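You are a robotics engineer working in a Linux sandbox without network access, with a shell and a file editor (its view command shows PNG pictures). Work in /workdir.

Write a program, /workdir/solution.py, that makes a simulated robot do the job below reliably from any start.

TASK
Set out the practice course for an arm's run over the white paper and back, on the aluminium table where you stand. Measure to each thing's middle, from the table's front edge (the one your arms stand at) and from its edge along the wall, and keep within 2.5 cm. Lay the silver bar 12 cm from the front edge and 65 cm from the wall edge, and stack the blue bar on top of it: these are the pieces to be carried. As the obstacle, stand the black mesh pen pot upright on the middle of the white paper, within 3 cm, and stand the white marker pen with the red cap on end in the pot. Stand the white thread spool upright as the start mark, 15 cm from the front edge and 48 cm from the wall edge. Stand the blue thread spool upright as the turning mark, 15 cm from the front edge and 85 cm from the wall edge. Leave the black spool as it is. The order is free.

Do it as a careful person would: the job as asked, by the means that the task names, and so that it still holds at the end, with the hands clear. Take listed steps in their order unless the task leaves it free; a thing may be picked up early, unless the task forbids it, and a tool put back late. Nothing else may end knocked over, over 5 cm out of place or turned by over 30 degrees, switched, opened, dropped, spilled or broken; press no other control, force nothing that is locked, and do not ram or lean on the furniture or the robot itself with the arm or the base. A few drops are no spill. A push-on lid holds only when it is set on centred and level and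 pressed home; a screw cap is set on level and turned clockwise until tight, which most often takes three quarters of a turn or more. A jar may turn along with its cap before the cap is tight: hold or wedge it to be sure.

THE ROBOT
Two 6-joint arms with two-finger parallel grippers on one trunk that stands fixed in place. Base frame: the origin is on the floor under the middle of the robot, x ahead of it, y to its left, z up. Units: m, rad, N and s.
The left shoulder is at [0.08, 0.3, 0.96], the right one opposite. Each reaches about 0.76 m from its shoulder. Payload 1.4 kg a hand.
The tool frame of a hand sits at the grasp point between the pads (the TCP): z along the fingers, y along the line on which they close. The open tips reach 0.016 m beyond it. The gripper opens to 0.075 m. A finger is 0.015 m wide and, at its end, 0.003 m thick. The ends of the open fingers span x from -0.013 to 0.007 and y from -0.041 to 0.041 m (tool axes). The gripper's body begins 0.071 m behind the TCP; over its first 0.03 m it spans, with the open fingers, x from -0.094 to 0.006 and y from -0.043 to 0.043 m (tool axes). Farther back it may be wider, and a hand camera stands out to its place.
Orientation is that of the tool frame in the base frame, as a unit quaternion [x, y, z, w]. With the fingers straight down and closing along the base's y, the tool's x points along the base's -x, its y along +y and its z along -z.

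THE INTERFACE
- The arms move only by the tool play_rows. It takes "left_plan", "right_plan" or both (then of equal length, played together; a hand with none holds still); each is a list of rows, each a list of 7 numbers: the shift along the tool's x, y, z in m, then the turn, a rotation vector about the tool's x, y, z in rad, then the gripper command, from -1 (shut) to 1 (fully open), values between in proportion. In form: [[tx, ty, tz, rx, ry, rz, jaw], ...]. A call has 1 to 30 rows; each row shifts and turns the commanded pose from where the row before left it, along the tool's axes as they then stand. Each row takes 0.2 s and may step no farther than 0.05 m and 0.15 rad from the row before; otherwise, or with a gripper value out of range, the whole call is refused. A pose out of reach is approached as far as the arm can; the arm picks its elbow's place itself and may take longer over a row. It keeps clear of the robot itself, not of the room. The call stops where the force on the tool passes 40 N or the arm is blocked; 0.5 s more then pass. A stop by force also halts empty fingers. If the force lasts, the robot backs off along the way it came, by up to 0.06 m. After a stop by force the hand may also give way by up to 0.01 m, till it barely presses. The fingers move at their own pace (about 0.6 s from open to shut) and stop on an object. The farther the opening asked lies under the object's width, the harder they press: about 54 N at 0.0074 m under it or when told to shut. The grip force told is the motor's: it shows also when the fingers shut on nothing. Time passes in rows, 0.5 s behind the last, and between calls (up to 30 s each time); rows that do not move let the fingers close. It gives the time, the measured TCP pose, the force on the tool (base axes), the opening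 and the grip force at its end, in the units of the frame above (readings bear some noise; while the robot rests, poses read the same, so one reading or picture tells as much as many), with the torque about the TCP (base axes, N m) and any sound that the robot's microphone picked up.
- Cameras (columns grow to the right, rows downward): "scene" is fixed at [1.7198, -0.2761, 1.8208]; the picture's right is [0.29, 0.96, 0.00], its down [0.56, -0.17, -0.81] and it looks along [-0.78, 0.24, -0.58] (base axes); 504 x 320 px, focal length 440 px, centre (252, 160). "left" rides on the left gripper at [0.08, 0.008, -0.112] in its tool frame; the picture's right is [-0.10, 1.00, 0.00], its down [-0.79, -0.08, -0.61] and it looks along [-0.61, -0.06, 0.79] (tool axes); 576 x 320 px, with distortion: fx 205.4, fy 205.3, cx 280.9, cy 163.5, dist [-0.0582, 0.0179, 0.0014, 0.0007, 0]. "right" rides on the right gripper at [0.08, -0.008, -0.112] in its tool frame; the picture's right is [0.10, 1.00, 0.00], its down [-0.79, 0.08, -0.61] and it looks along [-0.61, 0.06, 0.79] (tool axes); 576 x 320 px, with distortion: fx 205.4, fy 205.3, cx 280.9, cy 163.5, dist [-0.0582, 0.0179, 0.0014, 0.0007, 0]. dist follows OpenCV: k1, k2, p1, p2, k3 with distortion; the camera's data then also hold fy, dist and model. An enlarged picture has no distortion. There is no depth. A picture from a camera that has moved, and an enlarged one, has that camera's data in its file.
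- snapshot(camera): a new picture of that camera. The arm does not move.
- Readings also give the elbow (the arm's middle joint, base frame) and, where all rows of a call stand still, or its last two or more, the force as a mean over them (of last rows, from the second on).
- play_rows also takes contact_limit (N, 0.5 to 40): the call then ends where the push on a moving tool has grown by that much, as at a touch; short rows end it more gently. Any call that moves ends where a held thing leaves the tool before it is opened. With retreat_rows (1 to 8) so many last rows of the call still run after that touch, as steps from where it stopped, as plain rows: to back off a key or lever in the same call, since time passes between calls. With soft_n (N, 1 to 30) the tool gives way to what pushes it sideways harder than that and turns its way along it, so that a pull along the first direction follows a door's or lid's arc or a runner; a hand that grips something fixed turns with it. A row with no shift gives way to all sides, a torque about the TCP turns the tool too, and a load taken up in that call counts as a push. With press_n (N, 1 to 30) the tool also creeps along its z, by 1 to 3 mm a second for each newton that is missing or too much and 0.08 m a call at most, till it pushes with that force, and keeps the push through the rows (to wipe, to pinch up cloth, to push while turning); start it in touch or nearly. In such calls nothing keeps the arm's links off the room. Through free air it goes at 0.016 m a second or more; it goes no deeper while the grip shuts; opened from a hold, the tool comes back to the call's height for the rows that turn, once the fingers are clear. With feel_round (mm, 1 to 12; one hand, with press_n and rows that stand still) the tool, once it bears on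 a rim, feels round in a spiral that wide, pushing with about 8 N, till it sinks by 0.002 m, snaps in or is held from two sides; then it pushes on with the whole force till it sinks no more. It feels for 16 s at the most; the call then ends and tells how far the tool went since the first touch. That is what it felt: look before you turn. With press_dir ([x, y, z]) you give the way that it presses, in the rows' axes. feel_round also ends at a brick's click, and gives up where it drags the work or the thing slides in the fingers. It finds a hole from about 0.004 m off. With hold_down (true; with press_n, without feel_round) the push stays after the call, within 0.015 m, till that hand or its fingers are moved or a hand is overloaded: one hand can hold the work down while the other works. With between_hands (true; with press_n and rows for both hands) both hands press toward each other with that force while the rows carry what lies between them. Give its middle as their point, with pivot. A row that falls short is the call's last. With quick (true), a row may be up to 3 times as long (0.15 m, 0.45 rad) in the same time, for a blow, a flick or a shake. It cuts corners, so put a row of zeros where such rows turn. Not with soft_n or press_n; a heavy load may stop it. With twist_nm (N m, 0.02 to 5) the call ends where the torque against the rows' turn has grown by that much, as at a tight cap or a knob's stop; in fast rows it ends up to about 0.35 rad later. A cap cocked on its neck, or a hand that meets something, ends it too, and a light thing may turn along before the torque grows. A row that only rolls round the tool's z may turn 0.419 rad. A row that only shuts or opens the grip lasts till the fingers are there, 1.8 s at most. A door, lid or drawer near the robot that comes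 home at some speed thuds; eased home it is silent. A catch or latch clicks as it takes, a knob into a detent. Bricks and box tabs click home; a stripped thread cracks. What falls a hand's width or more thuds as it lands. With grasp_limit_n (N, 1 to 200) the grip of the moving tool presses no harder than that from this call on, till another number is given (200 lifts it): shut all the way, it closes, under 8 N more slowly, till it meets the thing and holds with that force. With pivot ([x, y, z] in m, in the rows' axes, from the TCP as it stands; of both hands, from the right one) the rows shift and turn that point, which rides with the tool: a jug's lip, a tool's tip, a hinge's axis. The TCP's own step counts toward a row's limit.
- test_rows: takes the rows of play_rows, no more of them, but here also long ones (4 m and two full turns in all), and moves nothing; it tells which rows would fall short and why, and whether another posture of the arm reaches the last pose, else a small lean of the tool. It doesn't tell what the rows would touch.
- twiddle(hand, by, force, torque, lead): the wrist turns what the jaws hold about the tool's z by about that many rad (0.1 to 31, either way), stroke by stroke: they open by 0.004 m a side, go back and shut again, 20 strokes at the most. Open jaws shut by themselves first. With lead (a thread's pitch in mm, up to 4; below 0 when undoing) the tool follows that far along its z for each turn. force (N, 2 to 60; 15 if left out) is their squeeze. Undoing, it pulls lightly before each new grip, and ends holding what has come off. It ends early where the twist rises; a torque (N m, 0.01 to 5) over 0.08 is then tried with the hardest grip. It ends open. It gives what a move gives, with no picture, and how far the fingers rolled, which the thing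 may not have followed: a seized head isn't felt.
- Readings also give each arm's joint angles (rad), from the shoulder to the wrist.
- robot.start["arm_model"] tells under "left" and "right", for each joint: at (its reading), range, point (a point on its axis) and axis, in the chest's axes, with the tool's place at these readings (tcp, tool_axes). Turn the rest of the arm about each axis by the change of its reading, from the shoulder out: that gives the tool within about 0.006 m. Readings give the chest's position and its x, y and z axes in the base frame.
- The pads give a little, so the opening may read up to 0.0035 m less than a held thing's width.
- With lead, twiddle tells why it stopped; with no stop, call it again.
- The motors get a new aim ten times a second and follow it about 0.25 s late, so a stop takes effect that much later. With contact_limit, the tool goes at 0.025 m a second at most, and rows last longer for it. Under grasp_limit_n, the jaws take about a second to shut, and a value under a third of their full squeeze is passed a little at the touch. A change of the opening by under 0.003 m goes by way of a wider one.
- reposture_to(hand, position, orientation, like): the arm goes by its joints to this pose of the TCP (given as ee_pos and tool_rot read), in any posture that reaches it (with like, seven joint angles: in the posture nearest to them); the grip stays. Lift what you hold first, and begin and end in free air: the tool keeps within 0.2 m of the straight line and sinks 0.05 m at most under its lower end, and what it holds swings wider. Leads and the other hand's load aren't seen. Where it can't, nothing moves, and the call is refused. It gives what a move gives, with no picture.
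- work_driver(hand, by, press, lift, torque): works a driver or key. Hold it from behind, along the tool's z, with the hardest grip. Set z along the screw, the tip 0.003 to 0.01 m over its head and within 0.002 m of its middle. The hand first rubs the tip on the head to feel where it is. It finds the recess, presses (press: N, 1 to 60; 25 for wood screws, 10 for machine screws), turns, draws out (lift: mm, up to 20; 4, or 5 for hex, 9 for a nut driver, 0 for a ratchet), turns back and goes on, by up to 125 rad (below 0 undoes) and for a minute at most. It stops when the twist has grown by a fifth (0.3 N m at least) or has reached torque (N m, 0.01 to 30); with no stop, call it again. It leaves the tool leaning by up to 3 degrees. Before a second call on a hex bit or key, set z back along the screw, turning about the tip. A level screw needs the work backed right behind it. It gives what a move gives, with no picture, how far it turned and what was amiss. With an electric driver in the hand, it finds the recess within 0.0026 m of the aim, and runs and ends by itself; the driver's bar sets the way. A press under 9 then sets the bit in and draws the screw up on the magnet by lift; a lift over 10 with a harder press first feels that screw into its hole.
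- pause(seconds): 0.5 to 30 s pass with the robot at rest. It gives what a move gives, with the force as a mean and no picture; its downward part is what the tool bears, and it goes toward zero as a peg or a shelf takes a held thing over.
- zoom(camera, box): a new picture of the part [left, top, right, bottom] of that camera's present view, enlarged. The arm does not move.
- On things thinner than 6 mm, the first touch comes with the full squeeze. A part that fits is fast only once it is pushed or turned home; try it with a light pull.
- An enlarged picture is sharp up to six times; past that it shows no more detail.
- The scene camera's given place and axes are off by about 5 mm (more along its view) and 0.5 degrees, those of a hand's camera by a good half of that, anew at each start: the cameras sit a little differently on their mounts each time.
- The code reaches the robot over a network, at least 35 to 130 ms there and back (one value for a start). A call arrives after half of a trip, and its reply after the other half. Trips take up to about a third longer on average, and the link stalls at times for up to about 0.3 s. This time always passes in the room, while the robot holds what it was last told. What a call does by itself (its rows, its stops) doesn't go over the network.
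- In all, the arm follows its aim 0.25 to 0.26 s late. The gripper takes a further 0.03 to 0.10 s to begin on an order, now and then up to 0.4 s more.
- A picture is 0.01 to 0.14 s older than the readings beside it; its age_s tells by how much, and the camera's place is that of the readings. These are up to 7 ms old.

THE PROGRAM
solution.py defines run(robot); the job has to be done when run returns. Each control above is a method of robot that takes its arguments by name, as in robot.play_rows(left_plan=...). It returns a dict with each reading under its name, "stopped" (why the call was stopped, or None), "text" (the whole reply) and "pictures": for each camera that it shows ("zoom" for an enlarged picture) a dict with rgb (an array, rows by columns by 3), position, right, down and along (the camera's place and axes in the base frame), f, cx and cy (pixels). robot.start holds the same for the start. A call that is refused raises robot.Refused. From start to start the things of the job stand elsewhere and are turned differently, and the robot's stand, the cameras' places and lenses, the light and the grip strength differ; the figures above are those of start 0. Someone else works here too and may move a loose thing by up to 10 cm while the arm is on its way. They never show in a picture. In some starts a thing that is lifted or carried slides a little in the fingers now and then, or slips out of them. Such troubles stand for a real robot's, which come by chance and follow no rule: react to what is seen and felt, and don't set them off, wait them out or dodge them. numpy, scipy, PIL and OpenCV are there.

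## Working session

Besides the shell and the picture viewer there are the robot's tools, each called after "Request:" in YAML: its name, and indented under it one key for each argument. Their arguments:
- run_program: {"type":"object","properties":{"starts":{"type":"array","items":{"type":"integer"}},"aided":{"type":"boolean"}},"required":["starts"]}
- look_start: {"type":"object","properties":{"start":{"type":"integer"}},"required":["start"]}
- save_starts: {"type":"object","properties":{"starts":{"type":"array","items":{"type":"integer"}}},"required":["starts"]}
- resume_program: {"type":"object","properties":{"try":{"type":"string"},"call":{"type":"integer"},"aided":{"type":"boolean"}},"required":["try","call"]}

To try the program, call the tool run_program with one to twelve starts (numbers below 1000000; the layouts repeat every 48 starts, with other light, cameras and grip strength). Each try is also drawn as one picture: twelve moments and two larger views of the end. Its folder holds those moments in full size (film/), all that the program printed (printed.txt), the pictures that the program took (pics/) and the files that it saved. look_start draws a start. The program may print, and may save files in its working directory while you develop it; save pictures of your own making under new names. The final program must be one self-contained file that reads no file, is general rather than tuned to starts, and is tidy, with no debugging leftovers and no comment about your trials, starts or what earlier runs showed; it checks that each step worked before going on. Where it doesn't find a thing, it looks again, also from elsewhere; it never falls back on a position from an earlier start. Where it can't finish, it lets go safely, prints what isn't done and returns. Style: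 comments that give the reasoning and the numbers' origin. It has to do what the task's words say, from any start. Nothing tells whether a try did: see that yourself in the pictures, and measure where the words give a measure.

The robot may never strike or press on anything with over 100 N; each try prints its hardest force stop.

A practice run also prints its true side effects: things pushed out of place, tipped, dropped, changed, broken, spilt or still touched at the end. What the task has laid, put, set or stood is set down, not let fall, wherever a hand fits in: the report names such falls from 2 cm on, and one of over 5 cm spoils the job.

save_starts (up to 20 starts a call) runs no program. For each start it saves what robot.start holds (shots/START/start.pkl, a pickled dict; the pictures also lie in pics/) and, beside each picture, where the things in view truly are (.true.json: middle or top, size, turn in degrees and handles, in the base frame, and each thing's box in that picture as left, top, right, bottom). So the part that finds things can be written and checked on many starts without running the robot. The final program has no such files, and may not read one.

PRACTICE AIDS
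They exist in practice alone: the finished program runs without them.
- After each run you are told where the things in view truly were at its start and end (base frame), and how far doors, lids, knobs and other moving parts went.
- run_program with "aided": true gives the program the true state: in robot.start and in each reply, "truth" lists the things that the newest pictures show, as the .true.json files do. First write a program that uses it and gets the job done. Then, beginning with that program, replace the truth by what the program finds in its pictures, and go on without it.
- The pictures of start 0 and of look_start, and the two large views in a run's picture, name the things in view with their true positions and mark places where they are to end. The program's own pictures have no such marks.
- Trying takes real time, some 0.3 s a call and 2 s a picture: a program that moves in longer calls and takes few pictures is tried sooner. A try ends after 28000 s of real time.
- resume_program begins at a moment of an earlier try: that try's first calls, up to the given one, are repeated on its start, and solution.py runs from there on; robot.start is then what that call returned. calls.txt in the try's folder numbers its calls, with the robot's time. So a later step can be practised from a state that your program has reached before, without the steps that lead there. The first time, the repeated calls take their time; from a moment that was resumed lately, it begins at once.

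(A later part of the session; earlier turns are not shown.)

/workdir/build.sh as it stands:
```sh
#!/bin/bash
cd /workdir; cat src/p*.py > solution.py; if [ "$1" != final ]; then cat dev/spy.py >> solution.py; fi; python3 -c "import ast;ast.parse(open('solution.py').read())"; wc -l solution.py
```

```bash
cd /workdir; cat src/p2_vision.py
```

```text
# ---------------------------------------------------------------------------- pictures

# The step across an outline that counts as a full match, for each colour cue.
FULL_CONTRAST = {"red": 0.2, "blue": 0.15, "navy": 0.2, "dark": 0.35, "paper": 0.12, "any": 0.12}

# Convex pieces of the gripper, in tool axes, measured in enlarged scene pictures.  A finger is a
# three-cornered plate; its corners are (x, thickness outward from its inner face, z).
FINGER = np.array([(x, y * thick, z) for x, z, thick in (
    (0.0076, 0.016, 0.003), (-0.005, 0.016, 0.003), (-0.047, -0.035, 0.013),
    (0.0076, -0.071, 0.029), (-0.094, -0.05, 0.029), (-0.094, -0.071, 0.029)) for y in (0, 1)])
PALM = grid((-0.094, 0.008), (-0.05, 0.05), (-0.11, -0.058))
BEHIND_PALM = [grid((-0.08, 0), (-0.035, 0.035), (-0.2, -0.1)),         # the gripper's motor
               grid((-0.14, -0.08), (-0.035, 0.035), (-0.225, -0.13)),  # the wrist's motor
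               grid((0, 0.1), (-0.02, 0.02), (-0.135, -0.105))]         # the camera on its stalk


def fingers(opening):
    return [(FINGER + [0, opening / 2, 0]) * [1, side, 1] for side in (-1, 1)]


def arm_pieces(arm, readings):
    """Convex pieces that enclose an arm and its hand."""
    tcp, axes = arm.true(*arm.read(readings))
    joints = arm.links(arm.inverse(tcp, axes)[0])
    hand = [*fingers(readings[arm.side + "_grip_width"]), PALM, *BEHIND_PALM]
    links = [np.vstack([cuboid(0.07, 0.07, 0.07) + end for end in link])
             for link in zip(joints, joints[1:])]
    return [piece @ axes.T + tcp for piece in hand] + links


def sample(image, pixels):
    """Interpolated values of an image at an array of (column, row) pairs."""
    flat = pixels.reshape(-1, 2).astype(np.float32)
    padded = np.resize(flat, (len(flat) // 1024 + 1, 1024, 2))    # remap wants a 2-D block
    values = cv2.remap(image, padded, None, cv2.INTER_LINEAR, borderMode=cv2.BORDER_REPLICATE)
    return values.reshape(-1, *image.shape[2:])[:len(flat)].reshape(
        pixels.shape[:-1] + image.shape[2:])


def outline(corners, eye, count):
    """Evenly spaced points on a convex solid's outline as seen from eye, with its tangents."""
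    rays = corners - eye
    ahead = unit(rays.mean(0))
    across = unit(np.cross(ahead, np.eye(3)[np.abs(ahead).argmin()]))
    flat = rays @ np.stack([across, np.cross(ahead, across)], 1) / (rays @ ahead)[:, None]
    hull = cv2.convexHull(flat.astype(np.float32), returnPoints=False)[:, 0]
    hull = np.r_[hull, hull[0]]
    walked = np.r_[0, np.cumsum(np.linalg.norm(np.diff(flat[hull], axis=0), axis=1))]
    stops = (np.arange(count) + 0.5) / count * walked[-1]
    side = np.searchsorted(walked, stops) - 1
    share = (stops - walked[side]) / (walked[side + 1] - walked[side])
    along = corners[hull[side + 1]] - corners[hull[side]]
    return corners[hull[side]] + share[:, None] * along, unit(along)


class View:
    """A picture with its camera.  place and axes are the best known; given holds the told ones."""

    def __init__(self, picture):
        self.rgb = np.asarray(picture["rgb"], np.float32)
        self.size = np.array(self.rgb.shape[1::-1])
        axes = np.stack([picture["right"], picture["down"], picture["along"]], 1)
        self.given = np.array(picture["position"], float), Rotation.from_matrix(axes).as_matrix()
        self.place, self.axes = self.given
        self.focal = np.array([picture["f"], picture.get("fy", picture["f"])])
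        self.middle = np.array([picture["cx"], picture["cy"]])
        self.distortion = picture.get("dist")
        self.blind = np.zeros(self.rgb.shape[:2], np.uint8)
        self.cues = {}

    def cue(self, name, blur=0.7):
        """A map of how red, blue, dark or paper-like the picture is.

        All are ratios, so that exposure drops out, and only their steps are used, so that a
        colour cast drops out too.  12 grey levels are added to calm the grain in the dark.
        """
        if (name, blur) not in self.cues and blur > 0.7:
            self.cues[name, blur] = cv2.GaussianBlur(self.cue(name), (0, 0), blur)
        elif (name, blur) not in self.cues:
            image = cv2.GaussianBlur(self.rgb, (0, 0), 0.7) + 12
            red, green, blue = image.transpose(2, 0, 1)
            if name == "red":       # orange and yellow have far more green than blue
                values = np.maximum(red - green - np.abs(green - blue), 0) / (red + green)
            elif name == "blue":
                values = np.maximum((blue - red) / (blue + red), -0.05)
            elif name == "navy":    # blue where it is lit, black where it is not
                values = self.cue("blue") + 0.4 * self.cue("dark")
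            elif name == "dark":
                values = -np.log(red + green + blue)
            elif name == "paper":   # lighter than the table, and bluer even than its glare
                values = 2 * np.log(blue / green) + 0.5 * np.log(green)
            else:
                values = np.log(image) / np.sqrt(3, dtype=np.float32)
            self.cues[name, blur] = values
        return self.cues[name, blur]

    def contrast(self, name, inside, outside, blur=0.7):
        """The step of a cue from pixels inside an outline to pixels outside; 1 is a full match."""
        step = sample(self.cue(name, blur), inside) - sample(self.cue(name, blur), outside)
        return (np.linalg.norm(step, axis=-1) if name == "any" else step) / FULL_CONTRAST[name]

    def match(self, name, pixels, normals, hidden, blur):
        """How well outlines, one to a row, lie on steps of a cue: about 1 where they do."""
        step = self.contrast(name, pixels - 1.6 * blur * normals, pixels + 1.6 * blur * normals, blur)
        return np.where(self.clear(pixels, hidden), np.tanh(step) + 0.1 * step.clip(0, 4), 0.2).mean(1)

    def pixels(self, points, place=None, axes=None):
        if place is None:
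            place, axes = self.place, self.axes
        local = (points - place) @ axes
        flat = local[..., :2] / np.maximum(local[..., 2:], 1e-3)
        if self.distortion is not None:     # OpenCV's model, held steady outside the picture
            k1, k2, p1, p2, k3 = self.distortion
            x, y = flat[..., 0], flat[..., 1]
            r2 = np.minimum(x * x + y * y, 4)
            gain = 1 + r2 * (k1 + r2 * (k2 + r2 * k3))
            flat = np.stack([x * gain + 2 * p1 * x * y + p2 * (r2 + 2 * x * x),
                             y * gain + p1 * (r2 + 2 * y * y) + 2 * p2 * x * y], -1)
        return flat * self.focal + self.middle

    def in_front(self, points):
        return ((points - self.place) @ self.axes[:, 2]).min() > 0.015

    def clear(self, pixels, hidden):
        """Whether pixels lie in the picture and are not marked in hidden."""
        return ((pixels > 1) & (pixels < self.size - 2)).all(-1) & (sample(hidden, pixels) == 0)

    def cover(self, mask, corners, grow):
        """Mark a convex solid in mask, with grow pixels to spare."""
        if self.in_front(corners):
            hull = cv2.convexHull(np.clip(self.pixels(corners), -3000, 3000).astype(np.float32))
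            hull = np.round(hull).astype(np.int32)
            cv2.fillConvexPoly(mask, hull, 1)
            cv2.polylines(mask, [hull], True, 1, 2 * grow + 1)

    def hidden_by(self, others, behind=None):
        """Mask of the pixels that are blind or show other things (those before behind, if given)."""
        mask = self.blind.copy()
        for other in others:
            nearer = behind is None or behind.name == "paper" or (
                np.linalg.norm(other.centre - self.place) < np.linalg.norm(behind.centre - self.place))
            if nearer and other.name != "paper":
                self.cover(mask, other.corners(), 1)
        return mask

    def traced(self, corners, count):
        """Points on a solid's outline, their pixels and the outward normals there."""
        points, tangents = outline(corners, self.place, count)
        pixels = self.pixels(points)
        normals = unit(self.pixels(points + 1e-4 * tangents) - pixels)[:, ::-1] * [1, -1]
        normals *= np.sign(((pixels - pixels.mean(0)) * normals).sum())
        return points, pixels, normals


class HandView(View):
    """A hand camera's picture, with the readings that it was taken at."""

    def __init__(self, picture, arm, reply):
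        super().__init__(picture)
        self.arm = arm
        self.tcp, tool = arm.read(reply)
        self.angles = arm.inverse(self.tcp, tool)[0]
        self.mounted = tool.T @ (self.place - self.tcp), tool.T @ self.axes
        # The mount is up to 3 mm off, which is 6 pixels at the fingers.
        for piece in fingers(reply[arm.side + "_grip_width"]) + [PALM]:
            self.cover(self.blind, piece @ tool.T + self.tcp, 6)
        self.place, self.axes = self.camera(arm.offsets, arm.shift, arm.mount)

    def camera(self, offsets, shift, mount):
        """The camera's place and axes, if the arm has these errors."""
        tcp, tool = self.arm.forward(self.angles + offsets)
        return (tcp + shift + tool @ (self.mounted[0] + mount[3:]),
                tool @ rotation(mount[:3]) @ self.mounted[1])


def tiles(view):
    """Boxes of the scene picture that cover the workplace, enlarged to about 1.4 mm a pixel."""
    points = grid(np.arange(0.25, 0.92, 0.03), np.arange(-0.52, 0.86, 0.03), (TABLE_Z, TABLE_Z + 0.12))
    pixels = view.pixels(points)
    pixels = pixels[view.clear(pixels, view.blind)]
    depth = np.mean((points - view.place) @ view.axes[:, 2])
    size = view.size / min(6, depth / view.focal[0] / 0.0014)
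    low, high, overlap = pixels.min(0), pixels.max(0), 0.12 * size
    counts = np.ceil((high - low - overlap) / (size - overlap)).astype(int)
    corners = grid(*map(np.linspace, low, high - size, counts)).clip(0, view.size - size)
    return [np.r_[corner, corner + size].tolist() for corner in corners
            if (abs(pixels - corner - size / 2) < (size - overlap) / 2).all(1).any()]


def stitch(pictures):
    """One picture from equally enlarged ones.  Their exposures differ, so the seams are faded."""
    middles = np.array([[p["cx"], p["cy"]] for p in pictures])
    middle = middles.max(0)
    height, width = pictures[0]["rgb"].shape[:2]
    size = tuple(np.ceil(middle - middles.min(0) + [width, height]).astype(int))
    rows, columns = np.ogrid[:height, :width]
    fade = (np.minimum(rows + 1, height - rows).clip(0, 30)
            * np.minimum(columns + 1, width - columns).clip(0, 30))[..., None]
    total = 0
    for picture, own in zip(pictures, middles):
        scale = pictures[0]["f"] / picture["f"]
        weighed = np.dstack([picture["rgb"] * fade, fade]).astype(np.float32)
        total = total + cv2.warpAffine(weighed, np.c_[scale * np.eye(2), middle - scale * own], size)
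    view = View({**pictures[0], "cx": middle[0], "cy": middle[1],
                 "rgb": total[..., :3] / np.maximum(total[..., 3:], 1e-3)})
    view.blind = cv2.dilate((total[..., 3] < 0.5).astype(np.uint8), np.ones((13, 13), np.uint8))
    return view


# ---------------------------------------------------------------------------- finding things

@dataclass
class Edges:
    """Edges found for a thing's outline: its points (own axes), and pixels and normals seen."""
    points: np.ndarray
    pixels: np.ndarray
    normals: np.ndarray
    support: float      # share of the visible outline that has an edge right at it
    visible: float      # share of the outline that is in view

    def misfit(self, view, thing, place=None, axes=None):
        """How many pixels each edge lies off the outline."""
        points = self.points @ thing.axes.T + thing.centre
        return ((view.pixels(points, place, axes) - self.pixels) * self.normals).sum(1)


def find_edges(view, thing, hidden, reach):
    """Seek the thing's edges across its expected outline, up to reach pixels either way."""
    found, supports, visibles = [(np.zeros((0, 3)), np.zeros((0, 2)), np.zeros((0, 2)))], [], []
    for cue, corners, count in thing.parts():
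        if not view.in_front(corners):
            visibles.append(0.0)
            continue
        points, pixels, normals = view.traced(corners, count)
        # A camera's error changes an outline's size by up to 3 %, which counts on large ones.
        slack = 0.015 * np.ptp(pixels, axis=0).clip(0, 200).mean()
        steps = np.arange(-reach - slack, reach + slack, 0.5)
        across = normals[:, None]
        line = pixels[:, None] + steps[:, None] * across
        strength = view.contrast(cue, line - across, line + across)
        best = (strength.clip(0, 3) * np.exp(-0.5 * (steps / steps[0]) ** 2)).argmax(1)
        best = best.clip(1, len(steps) - 2)
        rows = np.arange(count)
        for _ in range(2):      # the nearness weight must not pull the edge off its crest
            best += np.sign(strength[rows, best + 1] - strength[rows, best - 1]).astype(int) * (
                np.maximum(strength[rows, best + 1], strength[rows, best - 1]) > strength[rows, best])
            best = best.clip(1, len(steps) - 2)
        before, peak, after = (strength[rows, best + i] for i in (-1, 0, 1))
        offset = steps[best] + (0.25 * (after - before)
                                / np.maximum(2 * peak - before - after, 1e-6)).clip(-0.5, 0.5)
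        edge = pixels + offset[:, None] * normals
        visible = view.clear(pixels, hidden) & view.clear(edge + normals, hidden)
        good = visible & (peak > 0.3) & (peak >= np.maximum(before, after))
        found.append(((points[good] - thing.centre) @ thing.axes, edge[good], normals[good]))
        visibles.append(visible.mean())
        supports.append((good & (np.abs(offset) < 1.5 + slack)).mean())
    return Edges(*map(np.vstack, zip(*found)), sum(supports) / max(sum(visibles), 1e-6),
                 float(np.mean(visibles)))


@dataclass
class Fit:
    """A thing as fitted to pictures."""
    thing: Thing
    support: float      # share of the visible outline that has an edge right at it
    visible: float      # how much outline is in view: 1 for each picture that shows all of it

    @property
    def trust(self):
        """From 0 to 1; a thing that is mostly hidden is trusted less."""
        return self.support * min(1.0, self.visible / 0.5)

    @property
    def evidence(self):
        """For choosing among fits: by chance alone, edges support up to half of an outline."""
        return self.visible * (self.support - 0.5)


def slide(views, masks, thing, reaches):
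    """Slide and turn a thing till its outline lies on the edges found within so many pixels."""
    # The weak pull on the step holds whatever the pictures leave free, like a spool's yaw.
    # A lone hand camera may be a few millimetres too high or low, so the height gives a little.
    spread = np.array([0.02, 0.02, 0.3, 0.003 if isinstance(views[0], HandView) else 1e-5])
    for reach in reaches:
        found = [find_edges(view, thing, mask, reach) for view, mask in zip(views, masks)]
        seen = [(view, edges) for view, edges in zip(views, found) if len(edges.points) >= 10]
        if not seen:
            break

        def residuals(scaled):
            moved = thing.shifted(*scaled * spread)
            return np.concatenate([edges.misfit(view, moved) for view, edges in seen] + [scaled])

        fit = least_squares(residuals, np.zeros(4), loss="cauchy", f_scale=max(0.8, reach / 4))
        thing = thing.shifted(*fit.x * spread)
    visible = sum(edges.visible for edges in found)
    supported = sum(edges.support * edges.visible for edges in found)
    return Fit(thing, supported / max(visible, 1e-6), visible)


def refine(views, thing, others):
    """The best fit near a thing's supposed place.  A wide search comes second, as it can stray."""
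    masks = [view.hidden_by(others, thing) for view in views]
    near = slide(views, masks, thing, (4, 3, 3))
    if near.support > 0.9:
        return near
    return max(near, slide(views, masks, thing, (9, 6, 4, 3, 3)), key=lambda fit: fit.support)


def search(view, name, hidden, area):
    """Try a thing at all places that area admits, in all its rests; give the best few."""
    shape = SHAPES[name]
    spacing, blur, turn_step = (0.008, 4, 4 * DEG) if name == "paper" else (0.004, 1.5, 7.5 * DEG)
    places = grid(np.arange(0.2, 0.95, spacing), np.arange(-0.6, 0.8, spacing), [TABLE_Z])
    places = places[area(places)]
    places = places[(places - view.place) @ view.axes[:, 2] > 0.05]
    places = places[view.clear(view.pixels(places), np.zeros_like(view.blind))]
    if len(places) == 0:
        return []
    # Skip the places where the thing's first part would not stand out from its surroundings.
    cue, spot = shape.parts[0][:2]
    width = np.sort(np.ptp(spot, axis=0))[1] * view.focal[0] / np.linalg.norm(
        places.mean(0) - view.place)
    lively = view.cue(cue, round(width / 5, 1)) - view.cue(cue, round(width, 1))
    lively = (lively > 0.25 * FULL_CONTRAST[cue]).astype(np.uint8) * (view.blind == 0)
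    # An outline changes little while the thing stays within a cell of 0.2 m.
    cells = np.floor(places / 0.2).astype(int) @ [1, 100, 0]
    shifts, tried = places * [1, 1, 0], []
    for lean in shape.rests:
        for yaw in np.arange(0, shape.period, turn_step) if lean or name == "paper" else [0.0]:
            parts = resting(name, (0, 0), yaw, lean).parts()
            likely = view.clear(view.pixels(shifts + parts[0][1].mean(0)), 1 - lively)
            for cell in np.unique(cells[likely]):
                batch = shifts[likely & (cells == cell)]
                score = 0
                for cue, corners, count in parts:
                    points, _, normals = view.traced(corners + batch.mean(0), count // 2)
                    pixels = view.pixels(points + (batch - batch.mean(0))[:, None])
                    score = score + view.match(cue, pixels, normals, hidden, blur)
                tried.append((score.max(), resting(name, batch[score.argmax()], yaw, lean)))
    picks = []
    for _, thing in sorted(tried, key=lambda pair: -pair[0]):
        if len(picks) < 8 and not any(
                pick.lean == thing.lean and pick.away(thing) < 0.01
                and abs(wrap(pick.yaw - thing.yaw)) < 0.2 for pick in picks):
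            picks.append(thing)
    return picks


def locate(views, name, others, expected, area):
    """Find a thing where it is expected, or else in area, if one is given.  None if it is not seen."""
    def fitted(guess, views=views):
        fit = refine(views, guess, others)
        if on_top(fit.thing):   # a single view tells no heights
            possible = len(views) > 1 or any(bears(other, fit.thing) for other in others)
        else:                   # two things cannot share a place: a like outline there is the other's
            possible = not any(fit.thing.away(other) < 0.7 * (guess.shape.radius + other.shape.radius)
                               for other in others
                               if "paper" not in (name, other.name) and not rides(other))
        # Seen from one side, a half-hidden standing thing can pass for a toppled one.
        return replace(fit, support=possible * fit.support - 0.1 * (guess.lean != guess.shape.rests[0]))

    fits = []
    if expected and expected.lean in expected.shape.rests:
        fit = fitted(expected)
        # A long thing's sides fit just as well when it has slid lengthwise; only its ends tell.
        for slid in (-0.02, 0.02) if expected.lying and fit.support < 0.85 else ():
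            rival = fitted(expected.shifted(*slid * heading(expected.yaw)[:2]))
            fit = rival if rival.trust > fit.trust + 0.08 else fit
        if fit.trust >= 0.7:
            return fit.thing
        fits.append(fit)
    for view in views if area else ():
        found = [fitted(guess, [view]) for guess in search(view, name, view.hidden_by(others), area)]
        for fit in sorted((fit for fit in found if fit.trust > 0.5), key=lambda fit: -fit.evidence)[:3]:
            guess = resting(name, fit.thing.centre, fit.thing.yaw, fit.thing.lean)
            fits.append(fitted(guess))
            if name == "blue bar":      # it would look the same from here if it lay on the other bar
                sight = view.place - guess.centre
                x, y, z = 2 * guess.shape.radius * sight / sight[2]
                fits.append(fitted(guess.shifted(x, y, z=z)))
    # In a single view, a corner of the desk can fit three of the paper's four sides.
    least = 0.85 if name == "paper" and len(views) == 1 else 0.58
    fits = [fit for fit in fits if area and fit.trust >= least]
    return max(fits, key=lambda fit: fit.evidence).thing if fits else None


def marker_in_pot(view, pot):
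    """The marker as it leans on the pot's rim, known by its cap, or None."""
    tried = []
    for yaw, lean, aside in grid(np.arange(0, 360, 10) * DEG, np.arange(5, 36, 6) * DEG,
                                 (-0.012, 0, 0.012)):
        marker = Thing("marker", pot.centre, yaw, lean)
        inside = np.sqrt((pot.shape.radius - 0.011) ** 2 - aside ** 2)
        at_rim = pot.centre + turn(2, yaw) @ [inside, aside, pot.shape.length / 2]
        over_middle = 0.092 / np.cos(lean) - marker.shape.length / 2    # the pot is 92 mm deep for it
        marker = replace(marker, centre=at_rim - over_middle * marker.axes[:, 2])
        cue, cap, count = marker.parts()[0]
        if view.in_front(cap):
            _, pixels, normals = view.traced(cap, count)
            tried.append((view.match(cue, pixels[None], normals, view.blind, 1.0)[0], marker))
    score, marker = max(tried, key=lambda pair: pair[0], default=(0, None))
    return marker if score > 0.6 else None
```

```bash
cd /workdir; cat src/p3_calib.py
```

```text
# ---------------------------------------------------------------------------- calibration

MID_REACH = np.array([0.0, 0.6, 1.5, 1.0, np.pi / 2, 0.0])

# The errors to be expected, after the robot's description.  The scene camera: 0.5 degrees and
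# 5 mm, more along its view.  An arm: its joints (2 to 6 degrees in all, most of it in the
# wrist), its shift, and its camera on the mount, which is half as far off as the scene camera.
SCENE_SPREAD = np.r_[[0.5 * DEG] * 3, 0.006, 0.006, 0.012]
ARM_SPREAD = np.r_[np.array([0.5, 0.6, 1.3, 2.0, 1.5, 2.5]) * DEG, [0.03] * 3,
                   [0.3 * DEG] * 3, [0.003] * 3]


def slide_edges(view, thing, hidden, reach):
    """Like find_edges for a camera that is far off: slide the outline over the picture whole."""
    if not view.in_front(thing.corners()):
        return None
    traces = [(cue, *view.traced(corners, count // 2)) for cue, corners, count in thing.parts()]
    shifts = grid(*[np.arange(-reach, reach + 1, 2.0)] * 2)
    scores = np.mean([view.match(cue, pixels + shifts[:, None], normals, hidden, 1.5)
                      for cue, _, pixels, normals in traces], 0)
    points, pixels, normals = (np.vstack([trace[i] for trace in traces]) for i in (1, 2, 3))
    pixels = pixels + shifts[scores.argmax()]
    return Edges((points - thing.centre) @ thing.axes, pixels, normals, scores.max(),
                 view.clear(pixels, hidden).mean())


def adjust(scene, hands, arms, things, sightings, tolerance):
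    """Fit the scene camera, the arms' errors and the things' places to all sightings at once.

    A sighting is (view, name, edges).  Edges that stay more than about tolerance pixels off
    lose their say, so that a wrong match or a thing that has been moved does no harm.
    """
    names = list(things)
    seen = {view: [(names.index(name), edges) for other, name, edges in sightings if other is view]
            for view in [scene] + hands}
    spread = np.r_[SCENE_SPREAD, ARM_SPREAD, ARM_SPREAD, [0.05, 0.05, 0.2] * len(names)]

    def unpack(scaled):
        values = scaled * spread
        place, axes = scene.given
        cameras = {scene: (place + axes @ values[3:6], axes @ rotation(values[:3]))}
        errors = {arm: np.split(row, [6, 9]) for arm, row in zip(arms, values[6:36].reshape(2, -1))}
        cameras.update({view: view.camera(*errors[view.arm]) for view in hands})
        return cameras, errors, [things[name].shifted(*step)
                                 for name, step in zip(names, values[36:].reshape(-1, 3))]

    def residuals(scaled):
        cameras, errors, moved = unpack(scaled)
        frames = [(thing.axes.T, thing.centre) for thing in moved]
        misfits = []
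        for view, found in seen.items():
            if found:
                points = np.vstack([edges.points @ frames[i][0] + frames[i][1] for i, edges in found])
                off = view.pixels(points, *cameras[view]) - np.vstack([e.pixels for _, e in found])
                misfits.append((off * np.vstack([e.normals for _, e in found])).sum(1))
        misfit = np.concatenate(misfits) / tolerance
        # However the joints are off, the fingertips are within 3 mm of their reading at mid reach.
        tips = [arm.forward(MID_REACH + errors[arm][0])[0] + errors[arm][1] - arm.forward(MID_REACH)[0]
                for arm in arms]
        # Neighbouring edges share their errors, so each counts for less than one.
        return np.r_[0.3 * np.sign(misfit) * np.sqrt(np.log1p(misfit ** 2)),
                     np.ravel(tips) / 0.003, scaled]

    place, axes = scene.given
    start = np.r_[Rotation.from_matrix(axes.T @ scene.axes).as_rotvec(), (scene.place - place) @ axes,
                  np.ravel([np.r_[arm.offsets, arm.shift, arm.mount] for arm in arms]),
                  np.zeros(3 * len(names))]
    cameras, errors, moved = unpack(least_squares(residuals, start / spread, max_nfev=12).x)
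    for view, (place, axes) in cameras.items():
        view.place, view.axes = place, axes
    for arm in arms:
        arm.offsets, arm.shift, arm.mount = errors[arm]
    return dict(zip(names, moved))


def calibrate(scene, hands, arms, things):
    """Bring all pictures to agree, from coarse to fine.  Gives the things and the sightings."""
    # At first a thing may show 50 pixels off: 5 degrees of the hand and 35 mm of the map.
    for reach, tolerance in ((50, 12), (20, 5), (6, 2), (3, 1.2)):
        sightings = []
        for view in [scene] + hands:
            for name, thing in things.items():
                if reach < 10 or view is scene:
                    others = [other for other in things.values() if other is not thing]
                    edges = find_edges(view, thing, view.hidden_by(others, thing), min(reach, 4))
                    good = edges.support > 0.5 and edges.visible > 0.25
                else:
                    edges = slide_edges(view, thing, view.blind, reach)
                    good = edges and edges.support > 0.7 and edges.visible > 0.6
                if good:
                    sightings.append((view, name, edges))
        things = adjust(scene, hands, arms, things, sightings, tolerance)
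    return things, sightings


def edge_profile(view, hidden, table, across, offsets, span):
    """How strong a step the picture shows along lines parallel to an edge of the table.

    across is 0 for the front edge and 1 for the wall edge; the lines lie offsets inside it and
    run over span.  Steps are averaged over 20 mm with their sign, to calm the grain, and are
    capped, so that a short bright thing counts for less than a long faint edge.
    """
    along = np.arange(*span, 0.02)[:, None] + np.arange(0, 0.02, 0.004)
    sides = []
    for shift in (-0.003, 0.003):
        pair = [offsets[:, None, None] + shift, along]
        sides.append(view.pixels(table.point(pair[across], pair[1 - across])))
    clear = (view.clear(sides[0], hidden) & view.clear(sides[1], hidden)).all(-1)
    step = (sample(view.cue("any"), sides[0]) - sample(view.cue("any"), sides[1])).mean(2)
    strength = np.linalg.norm(step, axis=-1).clip(0, 0.12)
    return (strength * clear).sum(1) / np.maximum(clear.sum(1), 5)


def first_crest(offsets, profile):
    """The innermost edge in a profile that runs outward: the table top itself is plain."""
    risen = np.flatnonzero(profile > max(0.025, 0.45 * profile.max()))
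    if len(risen) == 0 or risen[0] == 0:
        return None
    crest = np.s_[risen[0]:risen[0] + 10]
    return np.average(offsets[crest], weights=(profile[crest] / profile[crest].max()) ** 4)


def find_table(corner_view, scene, things):
    """The table's front and wall edges, or None if the corner is not to be seen.

    The left hand's camera looks at the corner from the same side every time and finds both
    edges safely.  The scene camera, which shares its errors with the map, then sharpens them.
    """
    table = Table(np.array([0.34, 0.72, TABLE_Z]), 0.0)    # the middle of the range searched
    for view, reach, spans in ((corner_view, 0.15, [(0.1, 0.4), (0.04, 0.24)]),
                               (scene, 0.022, [(0.05, 1.1), (0.02, 0.24)])):
        offsets = np.arange(reach, -reach, -0.001)
        for across, span in enumerate(spans):
            hidden = view.hidden_by(things.values())
            if view is scene:
                for box in feeder_corners(table):
                    view.cover(hidden, box, 0)
            turns = np.arange(-2, 2.1, 0.1) * DEG if view is scene and across == 0 else [0.0]
            turned = [replace(table, yaw=table.yaw + angle) for angle in turns]
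            profiles = [edge_profile(view, hidden, each, across, offsets, span) for each in turned]
            best = np.argmax([np.sum(profile ** 4) for profile in profiles])
            offset = first_crest(offsets, profiles[best])
            if offset is not None:
                table = replace(turned[best], corner=turned[best].point(*np.eye(2)[across] * offset))
            elif view is corner_view:
                return None
    return table
```

```bash
cd /workdir; cat src/p4_plan.py
```

```text
# ---------------------------------------------------------------------------- planning

# Far things come first: when the hand reaches out, its camera hangs low behind it.
ORDER = ["silver bar", "blue bar", "white spool", "pot", "blue spool", "marker"]
BASES = {"blue bar": "silver bar", "marker": "pot"}     # what goes on or into what

MARGIN = 0.01       # least room round hand and load: the calibration is good to about 4 mm
LIFT = 0.028        # loads travel this low, so that one that slips out has not far to fall
BACK = 0.075        # the hand comes and goes from this far off, its fingertips clear of the thing
HIGH = 1.03         # here the fingertips are 3 cm above the tallest thing, the marker in the pot
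POT_FLOOR = 0.003
SWING = np.repeat([1, 0.15], 3)     # a turn of 1 rad moves the hand's far parts by 0.15 m
# A pot that drops flat onto the paper is apt to jump.  So it is set down on the edge of its bottom,
# under the pinch, and the inner finger lets it down: the rim has 12 mm to go, the finger 15 mm.
POT_ROLL = 7 * DEG


def opening_for(thing):
    """Wide enough to forgive an error; on the pot's rim narrow, as the wall curves away."""
    return {"pot": 0.034, "marker": 0.05}.get(thing.name, OPENING)


def hand_spheres(opening):
    """The hand as spheres (x, y, z, radius) in tool axes; the fingers' edges are points."""
    edges = [np.linspace(finger[2 * first + face], finger[2 * last + face], count)
             for finger in fingers(opening) for face in (0, 1)
             for first, last, count in ((0, 3, 10), (1, 2, 7), (2, 4, 4), (0, 5, 6))]
    return np.vstack([
        np.pad(np.vstack(edges), ((0, 0), (0, 1))),
        grid((-0.074, -0.044, -0.012), (-0.03, 0, 0.03), [-0.08], [0.02]),     # palm
        grid([-0.044], [0], (-0.12, -0.16, -0.2), [0.04]),                     # motor and wrist
        grid((0.0, 0.02, 0.04, 0.06), [0], [-0.12], [0.01]),                   # camera's stalk
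        grid([0.088], (-0.008, 0.008), [-0.121], [0.014])])                    # camera


def spheres_at(poses, spheres):
    """Centres of tool-borne spheres at poses; their last-but-one axis runs over the spheres."""
    return poses[..., None, :3] + spheres[:, :3] @ np.swapaxes(tool_axes(poses), -1, -2)


def surface(thing):
    """Points all over a thing, for finding what it would touch."""
    shape = thing.shape
    radius = shape.radius * (1.3 if "bar" in thing.name else 1)     # out to a bar's edges
    rings = [(radius, z) for z in np.linspace(-0.5, 0.5, 8) * shape.length]
    return lathe(*rings, count=12) @ thing.axes.T + thing.centre


def room(table, things, points, radii=0.0):
    """The least distance of each set of spheres from the things, the wall, desk and feeder."""
    measures = table.measure(points)
    gaps = np.minimum(measures[..., 1], TABLE_WIDTH + 0.02 - measures[..., 1])
    for near, far, least, most, height in FEEDER:
        beyond = np.maximum([near, least, 0] - measures, measures - [far, most, height])
        gaps = np.minimum(gaps, np.linalg.norm(beyond.clip(0), axis=-1))
    for thing in things:
        gaps = np.minimum(gaps, thing.distance(points))
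    return (gaps - radii).min(-1)


def raised(poses, height):
    return poses + np.multiply.outer(height, [0, 0, 1, 0, 0, 0])


def backed(poses, distance=BACK):
    """Drawn back, halfway between straight up and along the fingers."""
    lean = poses[..., 4:5] / 2
    way = np.cos(lean) * UP - np.sin(lean) * heading(poses[..., 3])
    return poses + distance * np.concatenate([way, np.zeros_like(way)], -1)


def over(arm, poses, target):
    """From where a load is lowered to poses."""
    if in_pot(target):      # the marker has to clear the rim even if it slides 15 mm in the fingers
        return raised(poses, LIFT + SHAPES["pot"].length + 0.015)
    return arm.swung(poses, LIFT)


def between(first, last):
    """Poses along the straight way, about 12 mm apart."""
    return np.linspace(first, last, int(np.linalg.norm((last - first) * SWING) / 0.012) + 2)


def route(arm, table, things, first, last, spheres, loaded):
    """The cheapest clear way from one pose to another, as poses after the first, or None.

    Ways lead over stations strewn round the two poses.  The cheapest chain of them is checked
    stretch by stretch, and blocked stretches are struck out, till a whole chain is clear.
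    A loaded hand stays over the table, and rather goes round a thing than over it.  An empty
    one keeps high, where it is clear of the things even if they are not where the map has them.
    """
    def gaps(poses):
        points = spheres_at(poses, spheres)
        floor = (points[..., 2] - spheres[:, 3]).min(-1) - TABLE_Z
        clear = np.minimum(room(table, things, points, spheres[:, 3]), floor + 0.005)
        if loaded:
            clear = np.minimum(clear, table.measure(poses[:, :3])[:, 0] - 0.04)
        return clear

    ends = np.array([first, last])
    gaps_at_ends, slack_at_ends = gaps(ends), arm.slack(ends)

    def from_ends(poses):
        return np.linalg.norm((poses[..., None, :] - ends) * SWING, axis=-1)

    def spare(poses):
        """A moving hand trails its aim, so it gets more room than it has at rest at the ends."""
        away = from_ends(poses)
        gap = np.min(gaps_at_ends - 0.003 + 0.15 * away, 1).clip(None, 2.2 * MARGIN)
        slack = np.min(slack_at_ends - 0.02 + away, 1).clip(None, 0.02)
        return np.minimum(gaps(poses) - gap, 0.15 * (arm.slack(poses) - slack))

    dice = np.random.default_rng(0)
    shares = dice.uniform(-0.2, 1.2, (600, 1)).clip(0, 1)
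    aside = dice.normal(0, [0.05, 0.05, 0, 0.2, 0, 0], (600, 6)) * dice.choice([0.2, 1, 2], (600, 1))
    strewn = first + shares * (last - first) + aside
    strewn = raised(strewn, dice.choice([0, 0.025, 0.05, 0.075, 0.1, 0.13], 600))
    strewn[:, 4:] = first[4:] + (last - first)[4:] * dice.uniform(-0.3, 1.3, (600, 1)).clip(0, 1)
    stations = np.vstack([ends, strewn[spare(strewn) >= 0][:200]])
    heights = stations[:, 2:3]
    tolls = 15 * (heights - ends[:, 2].min()) if loaded else 25 * (HIGH - heights).clip(0)
    stretches = (stations - stations[:, None]) * SWING
    lengths = np.linalg.norm(stretches, axis=-1) + 1e-9
    costs = 0.03 + lengths * (1 + tolls + tolls.T)
    checked = set()
    for _ in range(300):
        before = dijkstra(costs, indices=0, return_predecessors=True)[1]
        if before[1] < 0:
            break
        chain = [1]
        while chain[0] != 0:
            chain.insert(0, before[chain[0]])
        for stretch in (pair for pair in zip(chain, chain[1:]) if pair not in checked):
            poses = between(*stations[list(stretch)])
            left = spare(poses)
            if left.min() < 0:
                # Stretches that pass close by the tightest spot are struck out along with it.
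                worst = poses[left.argmin()]
                to_worst = ((worst - stations) * SWING)[:, None]
                share = ((to_worst * stretches).sum(-1) / lengths ** 2).clip(0, 1)
                passing = np.linalg.norm(to_worst - share[..., None] * stretches, axis=-1)
                costs[passing < min(0.008 - left.min() / 2, from_ends(worst).min() / 3)] = 0
                costs[stretch] = 0      # to dijkstra, no link
                break
            checked.add(stretch)
        else:
            return stations[chain[1:]]
    return None


@dataclass
class Move:
    """One pick and place.  grasp and place are tool poses; way leads from above one to the other."""
    arm: Arm
    thing: Thing
    target: Thing
    grasp: np.ndarray
    place: np.ndarray
    load: np.ndarray        # the held thing, as spheres in tool axes
    way: np.ndarray = None

    @property
    def lifted(self):
        return self.arm.swung(self.grasp, LIFT)

    @property
    def above(self):
        return over(self.arm, self.place, self.target)

    @property
    def outcome(self):
        """The target; of a bar's two ends, that one ahead which the move leaves ahead."""
        if not self.target.lying:
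            return self.target
        carried = self.thing.yaw + self.place[3] - self.grasp[3]
        return replace(self.target, yaw=carried + wrap(self.target.yaw - carried, np.pi))

    def sweep(self):
        """The room that hand and load take up at the two ends, as centres and radii."""
        hand = hand_spheres(opening_for(self.thing))
        poses = np.array([backed(pose, share * BACK) for pose in (self.grasp, self.place)
                          for share in (0, 0.5, 1)])
        carried = np.array([self.grasp, self.lifted, self.above, self.place])
        points = [spheres_at(poses, hand).reshape(-1, 3), spheres_at(carried, self.load).reshape(-1, 3)]
        return np.vstack(points), np.r_[np.tile(hand[:, 3], len(poses)), np.zeros(len(points[1]))]

    def gap(self, thing):
        points, radii = self.sweep()
        return (thing.distance(points) - radii).min()


class Grasps:
    """All the ways in which one arm can take hold of a thing, one to a row.

    Each has its tool pose, a cost, the thing's middle in tool axes, and ahead: 1 if a lying
    thing's top points the way the tool leans, -1 if the other way, 0 if the thing stands.
    """

    def __init__(self, arm, thing, askew):
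        shape, pot = thing.shape, thing.name == "pot"
        # The pot is wider than the hand opens, so its wall is pinched at one side of the rim.
        sides = (-0.039, 0.039) if pot else (0.0,)
        if pot:
            alongs, best = (0.039, 0.043, 0.047, 0.051), 0.039
        elif "spool" in thing.name:     # above the middle, so that it hangs true
            alongs, best = (0.002, 0.012, 0.022), 0.012
        else:
            alongs, best = np.linspace(-1, 1, 9) * (shape.length / 2 - 0.014), 0.0
            if "bar" in thing.name:     # its flat faces give a hold even at the very end
                alongs = np.r_[alongs, np.array([-1, 1]) * (shape.length / 2 - 0.006)]
        if thing.lying:
            # A slim thing that lies crosswise is gripped askew and swings round as the fingers shut.
            skews = np.arange(-45, 46, 15) * DEG if askew and shape.radius < 0.02 else (0.0,)
            ahead, skew, tilt, along, side, tips = grid(
                (1, -1), skews, np.r_[-35:50:5, 50:61:2.5] * DEG, alongs, sides,
                (0.004, 0.01, 0.014) if "bar" in thing.name else (0.002,)).T
            yaw = wrap(thing.yaw + skew + np.pi * (ahead < 0))
            # The fingertips reach as low as they may: tips is their height over the table.
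            lowest = (FINGER @ np.swapaxes(turn(1, -tilt) @ FINGERS_DOWN, 1, 2))[..., 2].min(1)
            rise = (tips - lowest - shape.radius).clip(0)
            middle = -np.c_[ahead * along, side, rise]
            tcp = thing.centre + np.outer(along, heading(thing.yaw)) + np.outer(rise, UP)
            cost = 2 * abs(skew) + 5000 * tips ** 2
            if thing.name == "marker":
                # Far askew, a finger meets it up to 20 mm on, and at its end would squeeze it out.
                cost[(abs(skew) > 40 * DEG) & (abs(along) > shape.length / 2 - 0.02)] = np.inf
        else:
            aside, tilt, along, side = grid(np.arange(-90, 91, 10) * DEG,
                                            np.r_[0:65:5, 65:81:2.5] * DEG, alongs, sides).T
            yaw, ahead = arm.bearing(thing.centre) + aside, np.zeros_like(tilt)
            middle = -np.c_[ahead, side, along]
            tcp = thing.centre + np.outer(along, UP)
            cost = 0.5 * tilt ** 2
        poses = np.c_[tcp + side[:, None] * heading(yaw + np.pi / 2), yaw, tilt, np.zeros_like(tilt)]
        cost = cost + strain(arm, poses, arm.swung(poses, LIFT)) + 25 * abs(along - best)
        keep = np.isfinite(cost)
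        self.poses, self.cost, self.ahead = poses[keep], cost[keep], ahead[keep]
        self.middle = (middle[:, None] @ turn(1, -tilt) @ FINGERS_DOWN)[keep, 0]
        self.crowding = np.full(keep.sum(), np.nan)     # worked out when first needed

    def places(self, arm, target):
        """Tool poses that bring the thing to target, with the grasp and the cost of each."""
        index, shape = np.arange(len(self.poses)), target.shape
        if target.lying:
            index, flip = grid(index, (0, 1) if "bar" in target.name else (0,)).T
            yaw = wrap(target.yaw + np.pi * ((self.ahead[index] < 0) + flip))
            tilt, roll, lean, middle = *self.poses[index, 4:].T, 0.0, target.centre
        else:
            # A lying thing is stood up by tilting the tool.  It may be set down leaning a little,
            # which adds reach: spool and pot right themselves, and the marker comes to lean anyway.
            leans = {"marker": (0, 10, 20), "pot": (0, -4, -8, -12)}.get(
                target.name, (0, -8, 8) if self.ahead.any() else (0,))
            index, aside, lean = grid(index, np.arange(-90, 91, 15) * DEG, np.array(leans) * DEG).T
            index = index.astype(int)
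            yaw = arm.bearing(target.centre) + aside
            tilt = self.poses[index, 4] + self.ahead[index] * np.pi / 2 - lean
            roll = POT_ROLL * np.sign(self.middle[index, 1]) * (target.name == "pot")
            out = 0.0 if target.name == "marker" else shape.length / 2 * np.sin(lean)
            slant = np.hypot(lean, roll)
            rise = shape.radius * np.sin(slant) - shape.length / 2 * (1 - np.cos(slant))
            middle = target.centre + np.reshape(out, (-1, 1)) * heading(yaw) + np.outer(rise, UP)
        poses = np.c_[np.zeros((len(index), 3)), yaw, tilt, roll]
        poses[:, :3] = middle - (tool_axes(poses) @ self.middle[index, :, None])[..., 0]
        cost = self.cost[index] + 3 * abs(lean) + strain(arm, poses, over(arm, poses, target))
        if in_pot(target):
            cost[self.ahead[index] < 0] = np.inf        # it is to stand cap up
        keep = np.flatnonzero(np.isfinite(cost))
        return index[keep], poses[keep], cost[keep]


def strain(arm, poses, aboves):
    """The cost of poses for the arm: infinite if it cannot get there, above there and back."""
    slack = np.min([arm.slack(each) for each in (poses, aboves, backed(poses))], 0)
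    aside = poses[:, 3] - arm.bearing(poses)
    return np.where(slack > 0.03, 4 * (0.3 - slack).clip(0) + 0.3 * aside ** 2, np.inf)


def crowding(table, others, thing, poses):
    """The cost of poses for the open hand round a thing: infinite if it would touch anything."""
    hand = hand_spheres(opening_for(thing))
    points = spheres_at(np.array([backed(poses, share * BACK) for share in (0, 0.25, 0.6, 1)]), hand)
    gap = room(table, others, points, hand[:, 3])
    # The fingers are meant to come close to the thing and the table; the rest of the hand is not.
    # As the hand is aimed at these two, it may at a price come 3 mm closer still.
    own = np.minimum(thing.distance(points) + 0.006 * (hand[:, 3] == 0),
                     points[..., 2] - TABLE_Z + np.where(hand[:, 3] == 0, 0.0085, 0.003))
    gap, own = gap.min(0), (own - hand[:, 3]).min((0, 2))
    return np.where(np.minimum(gap, own + 0.003) >= MARGIN,
                    60 * (0.03 - gap).clip(0) + 600 * (MARGIN - own).clip(0), np.inf)


class Planner:
    """Chooses the next move from a map of the table."""

    def __init__(self, arms, table, things):
        self.arms, self.table, self.things = arms, table, things
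        self.first_paper = things["paper"]
        self.made_way_for = None    # this thing goes first, before the other is put back
        self.failed = []            # moves that went wrong; their grasps are not the first choice again

    def others(self, *left_out):
        return [thing for name, thing in self.things.items() if name not in ("paper", *left_out)]

    def paper_middles(self):
        """The paper creeps under the work.  Its middle now, and up to 25 mm back along that way."""
        middle = self.things["paper"].centre
        crept = middle - self.first_paper.centre
        return np.array([middle, middle - unit(crept) * min(np.linalg.norm(crept), 0.025)])

    def goal(self, name):
        """Where a thing is to end, once all else is in place."""
        if name in ("pot", "marker"):
            pot = resting("pot", self.paper_middles().mean(0), 0.0, STANDING)
            if name == "pot":
                return pot
            pot = self.things["pot"] if self.done("pot") else pot
            return resting(name, pot.centre, 0.0, STANDING).shifted(0, 0, z=POT_FLOOR)
        if name == "blue bar":
            below = self.things["silver bar"] if self.done("silver bar") else self.goal("silver bar")
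            return Thing(name, below.centre + 2 * below.shape.radius * UP, below.yaw, LYING)
        return resting(name, self.table.point(*MARKS[name]), self.table.yaw, SHAPES[name].rests[0])

    def goals(self, name):
        """The goal, then some that are as good and may be easier to reach."""
        goal = self.goal(name)
        if name == "silver bar":
            return [goal.shifted(0, 0, angle * DEG) for angle in (0, -20, 20, -45, 45)]
        if name in ("pot", "marker"):
            return [goal] + [goal.shifted(*-0.01 * heading(arm.bearing(goal.centre))[:2])
                             for arm in self.arms]
        return [goal]

    def done(self, name):
        """Whether a thing is in place, with 8 to 10 mm of the task's bounds kept for the map's error."""
        if name not in self.things:
            return False
        thing, goal = self.things[name], self.goal(name)
        if name == "marker":
            return self.done("pot") and not thing.lying
        if name == "blue bar":      # on top, with its middle well inside the lower bar's face
            off = abs((thing.centre - goal.centre) @ goal.axes)
            return self.done("silver bar") and (off < [0.005, 0.008, 0.015]).all()
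        if name == "pot":
            return not thing.lying and apart(thing.centre, self.paper_middles()).max() < 0.022
        return thing.lean == goal.lean and thing.away(goal) < 0.015

    def ready(self, name):
        """Whether the thing is known and what it goes on or into is in place."""
        return name in self.things and (name not in BASES or self.done(BASES[name]))

    def moves(self, thing, targets, others, askew=False):
        """Moves whose two ends are clear, for one target after another, the cheapest first."""
        choices = {arm: Grasps(arm, thing, askew) for arm in self.arms}
        for move in self.failed:
            grasps = choices[move.arm]
            grasps.cost += np.linalg.norm((grasps.poses - move.grasp) * SWING, axis=1) < 0.012
        for target in targets:
            if all(np.isinf(grasps.crowding).all() for grasps in choices.values()):
                return
            found = []
            for arm, grasps in choices.items():
                index, poses, cost = grasps.places(arm, target)
                new = np.unique(index[np.isnan(grasps.crowding[index])])
                if len(new):
                    grasps.crowding[new] = crowding(self.table, others, thing, grasps.poses[new])
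                cost = cost + grasps.crowding[index]
                order = np.argsort(cost)[:np.isfinite(cost).sum()]
                for batch in np.split(order, [150, 600]):
                    total = cost[batch] + crowding(self.table, others, target, poses[batch])
                    if np.isfinite(total).any():
                        found += [(total[i], self.move(arm, thing, target, grasps, index[batch[i]],
                                                       poses[batch[i]]))
                                  for i in np.argsort(total)[:min(3, np.isfinite(total).sum())]]
                        break
            for _, move in sorted(found, key=lambda pair: pair[0]):
                lowered = spheres_at(between(move.above, move.place), move.load)
                if room(self.table, self.beside(move, others), lowered).min() > 0.6 * MARGIN:
                    yield move

    @staticmethod
    def move(arm, thing, target, grasps, index, place):
        grasp = grasps.poses[index]
        held = replace(thing, centre=grasp[:3] + tool_axes(grasp) @ grasps.middle[index], yaw=grasp[3])
        load = np.pad((surface(held) - grasp[:3]) @ tool_axes(grasp), ((0, 0), (0, 1)))
        return Move(arm, thing, target, grasp, place, load)

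    @staticmethod
    def beside(move, others):
        """The things that the load must not touch: not the bar under it, nor a marker in it."""
        def partner(other):
            if other.name == "marker":
                return not other.lying
            return move.thing.name == "blue bar" and other.name == "silver bar" and any(
                end.centre[2] > other.centre[2] + 0.02 for end in (move.thing, move.target))
        return [other for other in others if not partner(other)]

    def routed(self, moves, others):
        """The first of the moves for which there is also a way from one end to the other."""
        for move in islice(moves, 6):
            spheres = np.vstack([hand_spheres(2 * move.thing.shape.radius * (move.thing.name != "pot")),
                                 move.load])
            passed = [other for other in others if not in_pot(other)]
            move.way = route(move.arm, self.table, passed, move.lifted, move.above, spheres, loaded=True)
            if move.way is not None:
                return move
        return None

    def finish(self, thing, others, wanted=None):
        """A move of the thing to its goal, unless it would stand in the way of the wanted move."""
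        if not self.ready(thing.name):
            return None
        goals = [goal for goal in self.goals(thing.name) if not wanted or wanted.gap(goal) > 2 * MARGIN]
        return self.routed(self.moves(thing, goals, others), others)

    def then(self, name):
        """What will stand on the table when the thing's turn comes, later things aside."""
        earlier = [self.things[other] if self.done(other) else self.goal(other)
                   for other in ORDER[:ORDER.index(name)]]
        return earlier + self.others(*ORDER)

    def can_wait(self, thing):
        """Whether the thing, left where it is, can be taken to its goal when its turn comes."""
        then = self.then(thing.name)
        return (room(self.table, then, surface(thing)) > 0.03
                and any(self.moves(thing, self.goals(thing.name), then)))

    def spots(self, thing, taken):
        """Other free places for a thing: first the roomy, handy ones that are little out of its way."""
        goal = self.goal(thing.name)
        yaws = np.arange(-180, 180, 22.5) * DEG if thing.lying else [0.0]
        front, wall, yaw = grid(np.arange(0.06, 0.34, 0.03), np.arange(0.15, 1.1, 0.03), yaws).T
        places = self.table.point(front, wall)
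        points = surface(resting(thing.name, (0, 0), 0.0, thing.lean)) @ turn(2, -yaw)
        points += places[:, None] * [1, 1, 0]
        gap = room(self.table, taken, points)
        new = (apart(places, thing.centre) > 0.025) | thing.lying & (abs(wrap(yaw - thing.yaw)) > 0.4)
        free = (new & (gap > 0.04) & (self.table.measure(points)[..., 0].min(1) > 0.035)
                & (apart(places, self.things["paper"].centre) > 0.17))
        # A lying thing is handiest 0.4 m out and pointing away.  A standing one should be in
        # easy reach both of the arm that brings it and of the one that takes it on.
        if thing.lying:
            awkward = np.min([abs(arm.out_to(places) - 0.4) + 0.04 * abs(wrap(yaw - arm.bearing(places)))
                              for arm in self.arms], 0)
        else:
            nearest = [min(self.arms, key=lambda arm: arm.out_to(end.centre)) for end in (thing, goal)]
            awkward = np.max([arm.out_to(places) - 0.52 for arm in nearest], 0).clip(0)
        cost = (awkward + 0.25 * (apart(places, thing.centre) + apart(places, goal.centre))
                + 5 * (0.08 - gap).clip(0))
        return [resting(thing.name, places[i], yaw[i], thing.lean) for i in np.argsort(cost) if free[i]]

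    def park(self, thing, others, wanted=None):
        """A move to a place where the thing can wait, out of the way of the wanted move."""
        spots = (spot for spot in self.spots(thing, others + self.then(thing.name))[:1000]
                 if not wanted or wanted.gap(spot) > 3 * MARGIN)
        last = None
        for move in islice(self.moves(thing, spots, others, askew=True), 200):
            if move.target is not last:
                last, suits = move.target, self.can_wait(move.target)
            if suits and self.routed([move], others):
                return move
        return None

    def advance(self, name):
        """A move that gets the thing on: to its goal, to a better place, or another out of its way.

        What is in the way shows by planning without it.  Things in their place are moved last.
        """
        thing, others = self.things[name], self.others(name)
        for other in others:
            if on_top(other) and bears(thing, other):
                return self.park(other, self.others(other.name))
        loose = [other for other in others
                 if other.name in ORDER and other.name != BASES.get(name) and not in_pot(other)]
        astray = [other for other in loose if not self.done(other.name)]
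        placed = [other for other in loose if other not in astray]
        plans = (self.finish,) if self.can_wait(thing) else (self.finish, self.park)
        for choices in ([[]] + [[other] for other in astray] + [astray],
                        [[other] for other in placed] + [loose]):
            for plan in plans:
                for ignored in choices:
                    wanted = plan(thing, [other for other in others if other not in ignored])
                    if wanted and not ignored:
                        return wanted
                    for other in ignored:
                        if wanted and wanted.gap(other) < 2 * MARGIN:
                            rest = self.others(other.name)
                            aside = self.finish(other, rest, wanted) or self.park(other, rest, wanted)
                            if aside:
                                return aside
        return None

    def next_move(self, names):
        """The next move for the first of the named things that can be got on, or None."""
        # The marker goes last and lies low, so it must not get walled in by the others.
        marker = self.things.get("marker") if "marker" in names and not self.made_way_for else None
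        if marker and marker.lying and not self.done("pot") and not self.can_wait(marker):
            if move := self.park(marker, self.others("marker")):
                return move
        for name in sorted(names, key=lambda name: name != self.made_way_for):
            if self.ready(name) and not self.done(name):
                move = self.advance(name)
                if move:
                    self.made_way_for = name if move.thing.name != name else None
                    return move
        return None
```

```bash
cd /workdir; diff -r src src_032 && echo same; ./build.sh final; tail -15 solution.py; grep -n "truth\|open(\|pickle\|imwrite" solution.py; cp solution.py sol_final_033.py
```

```text
same
1824 solution.py
                self.planner.failed.append(move)
            self.withdraw(move.arm)
            self.survey(in_doubt=bool(doubted))
            self.false_alarms |= {name for name in doubted & set(self.things)
                                  if self.things[name].away(before[name]) < 0.008}


def run(robot):
    worker = Worker(robot)
    try:
        worker.work()
    except Hitch as hitch:
        print("Stopped:", hitch)
    undone = [name for name in ORDER if not (worker.planner and worker.planner.done(name))]
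    print("Not in place: " + ", ".join(undone) if undone else "The course is set out.")
```

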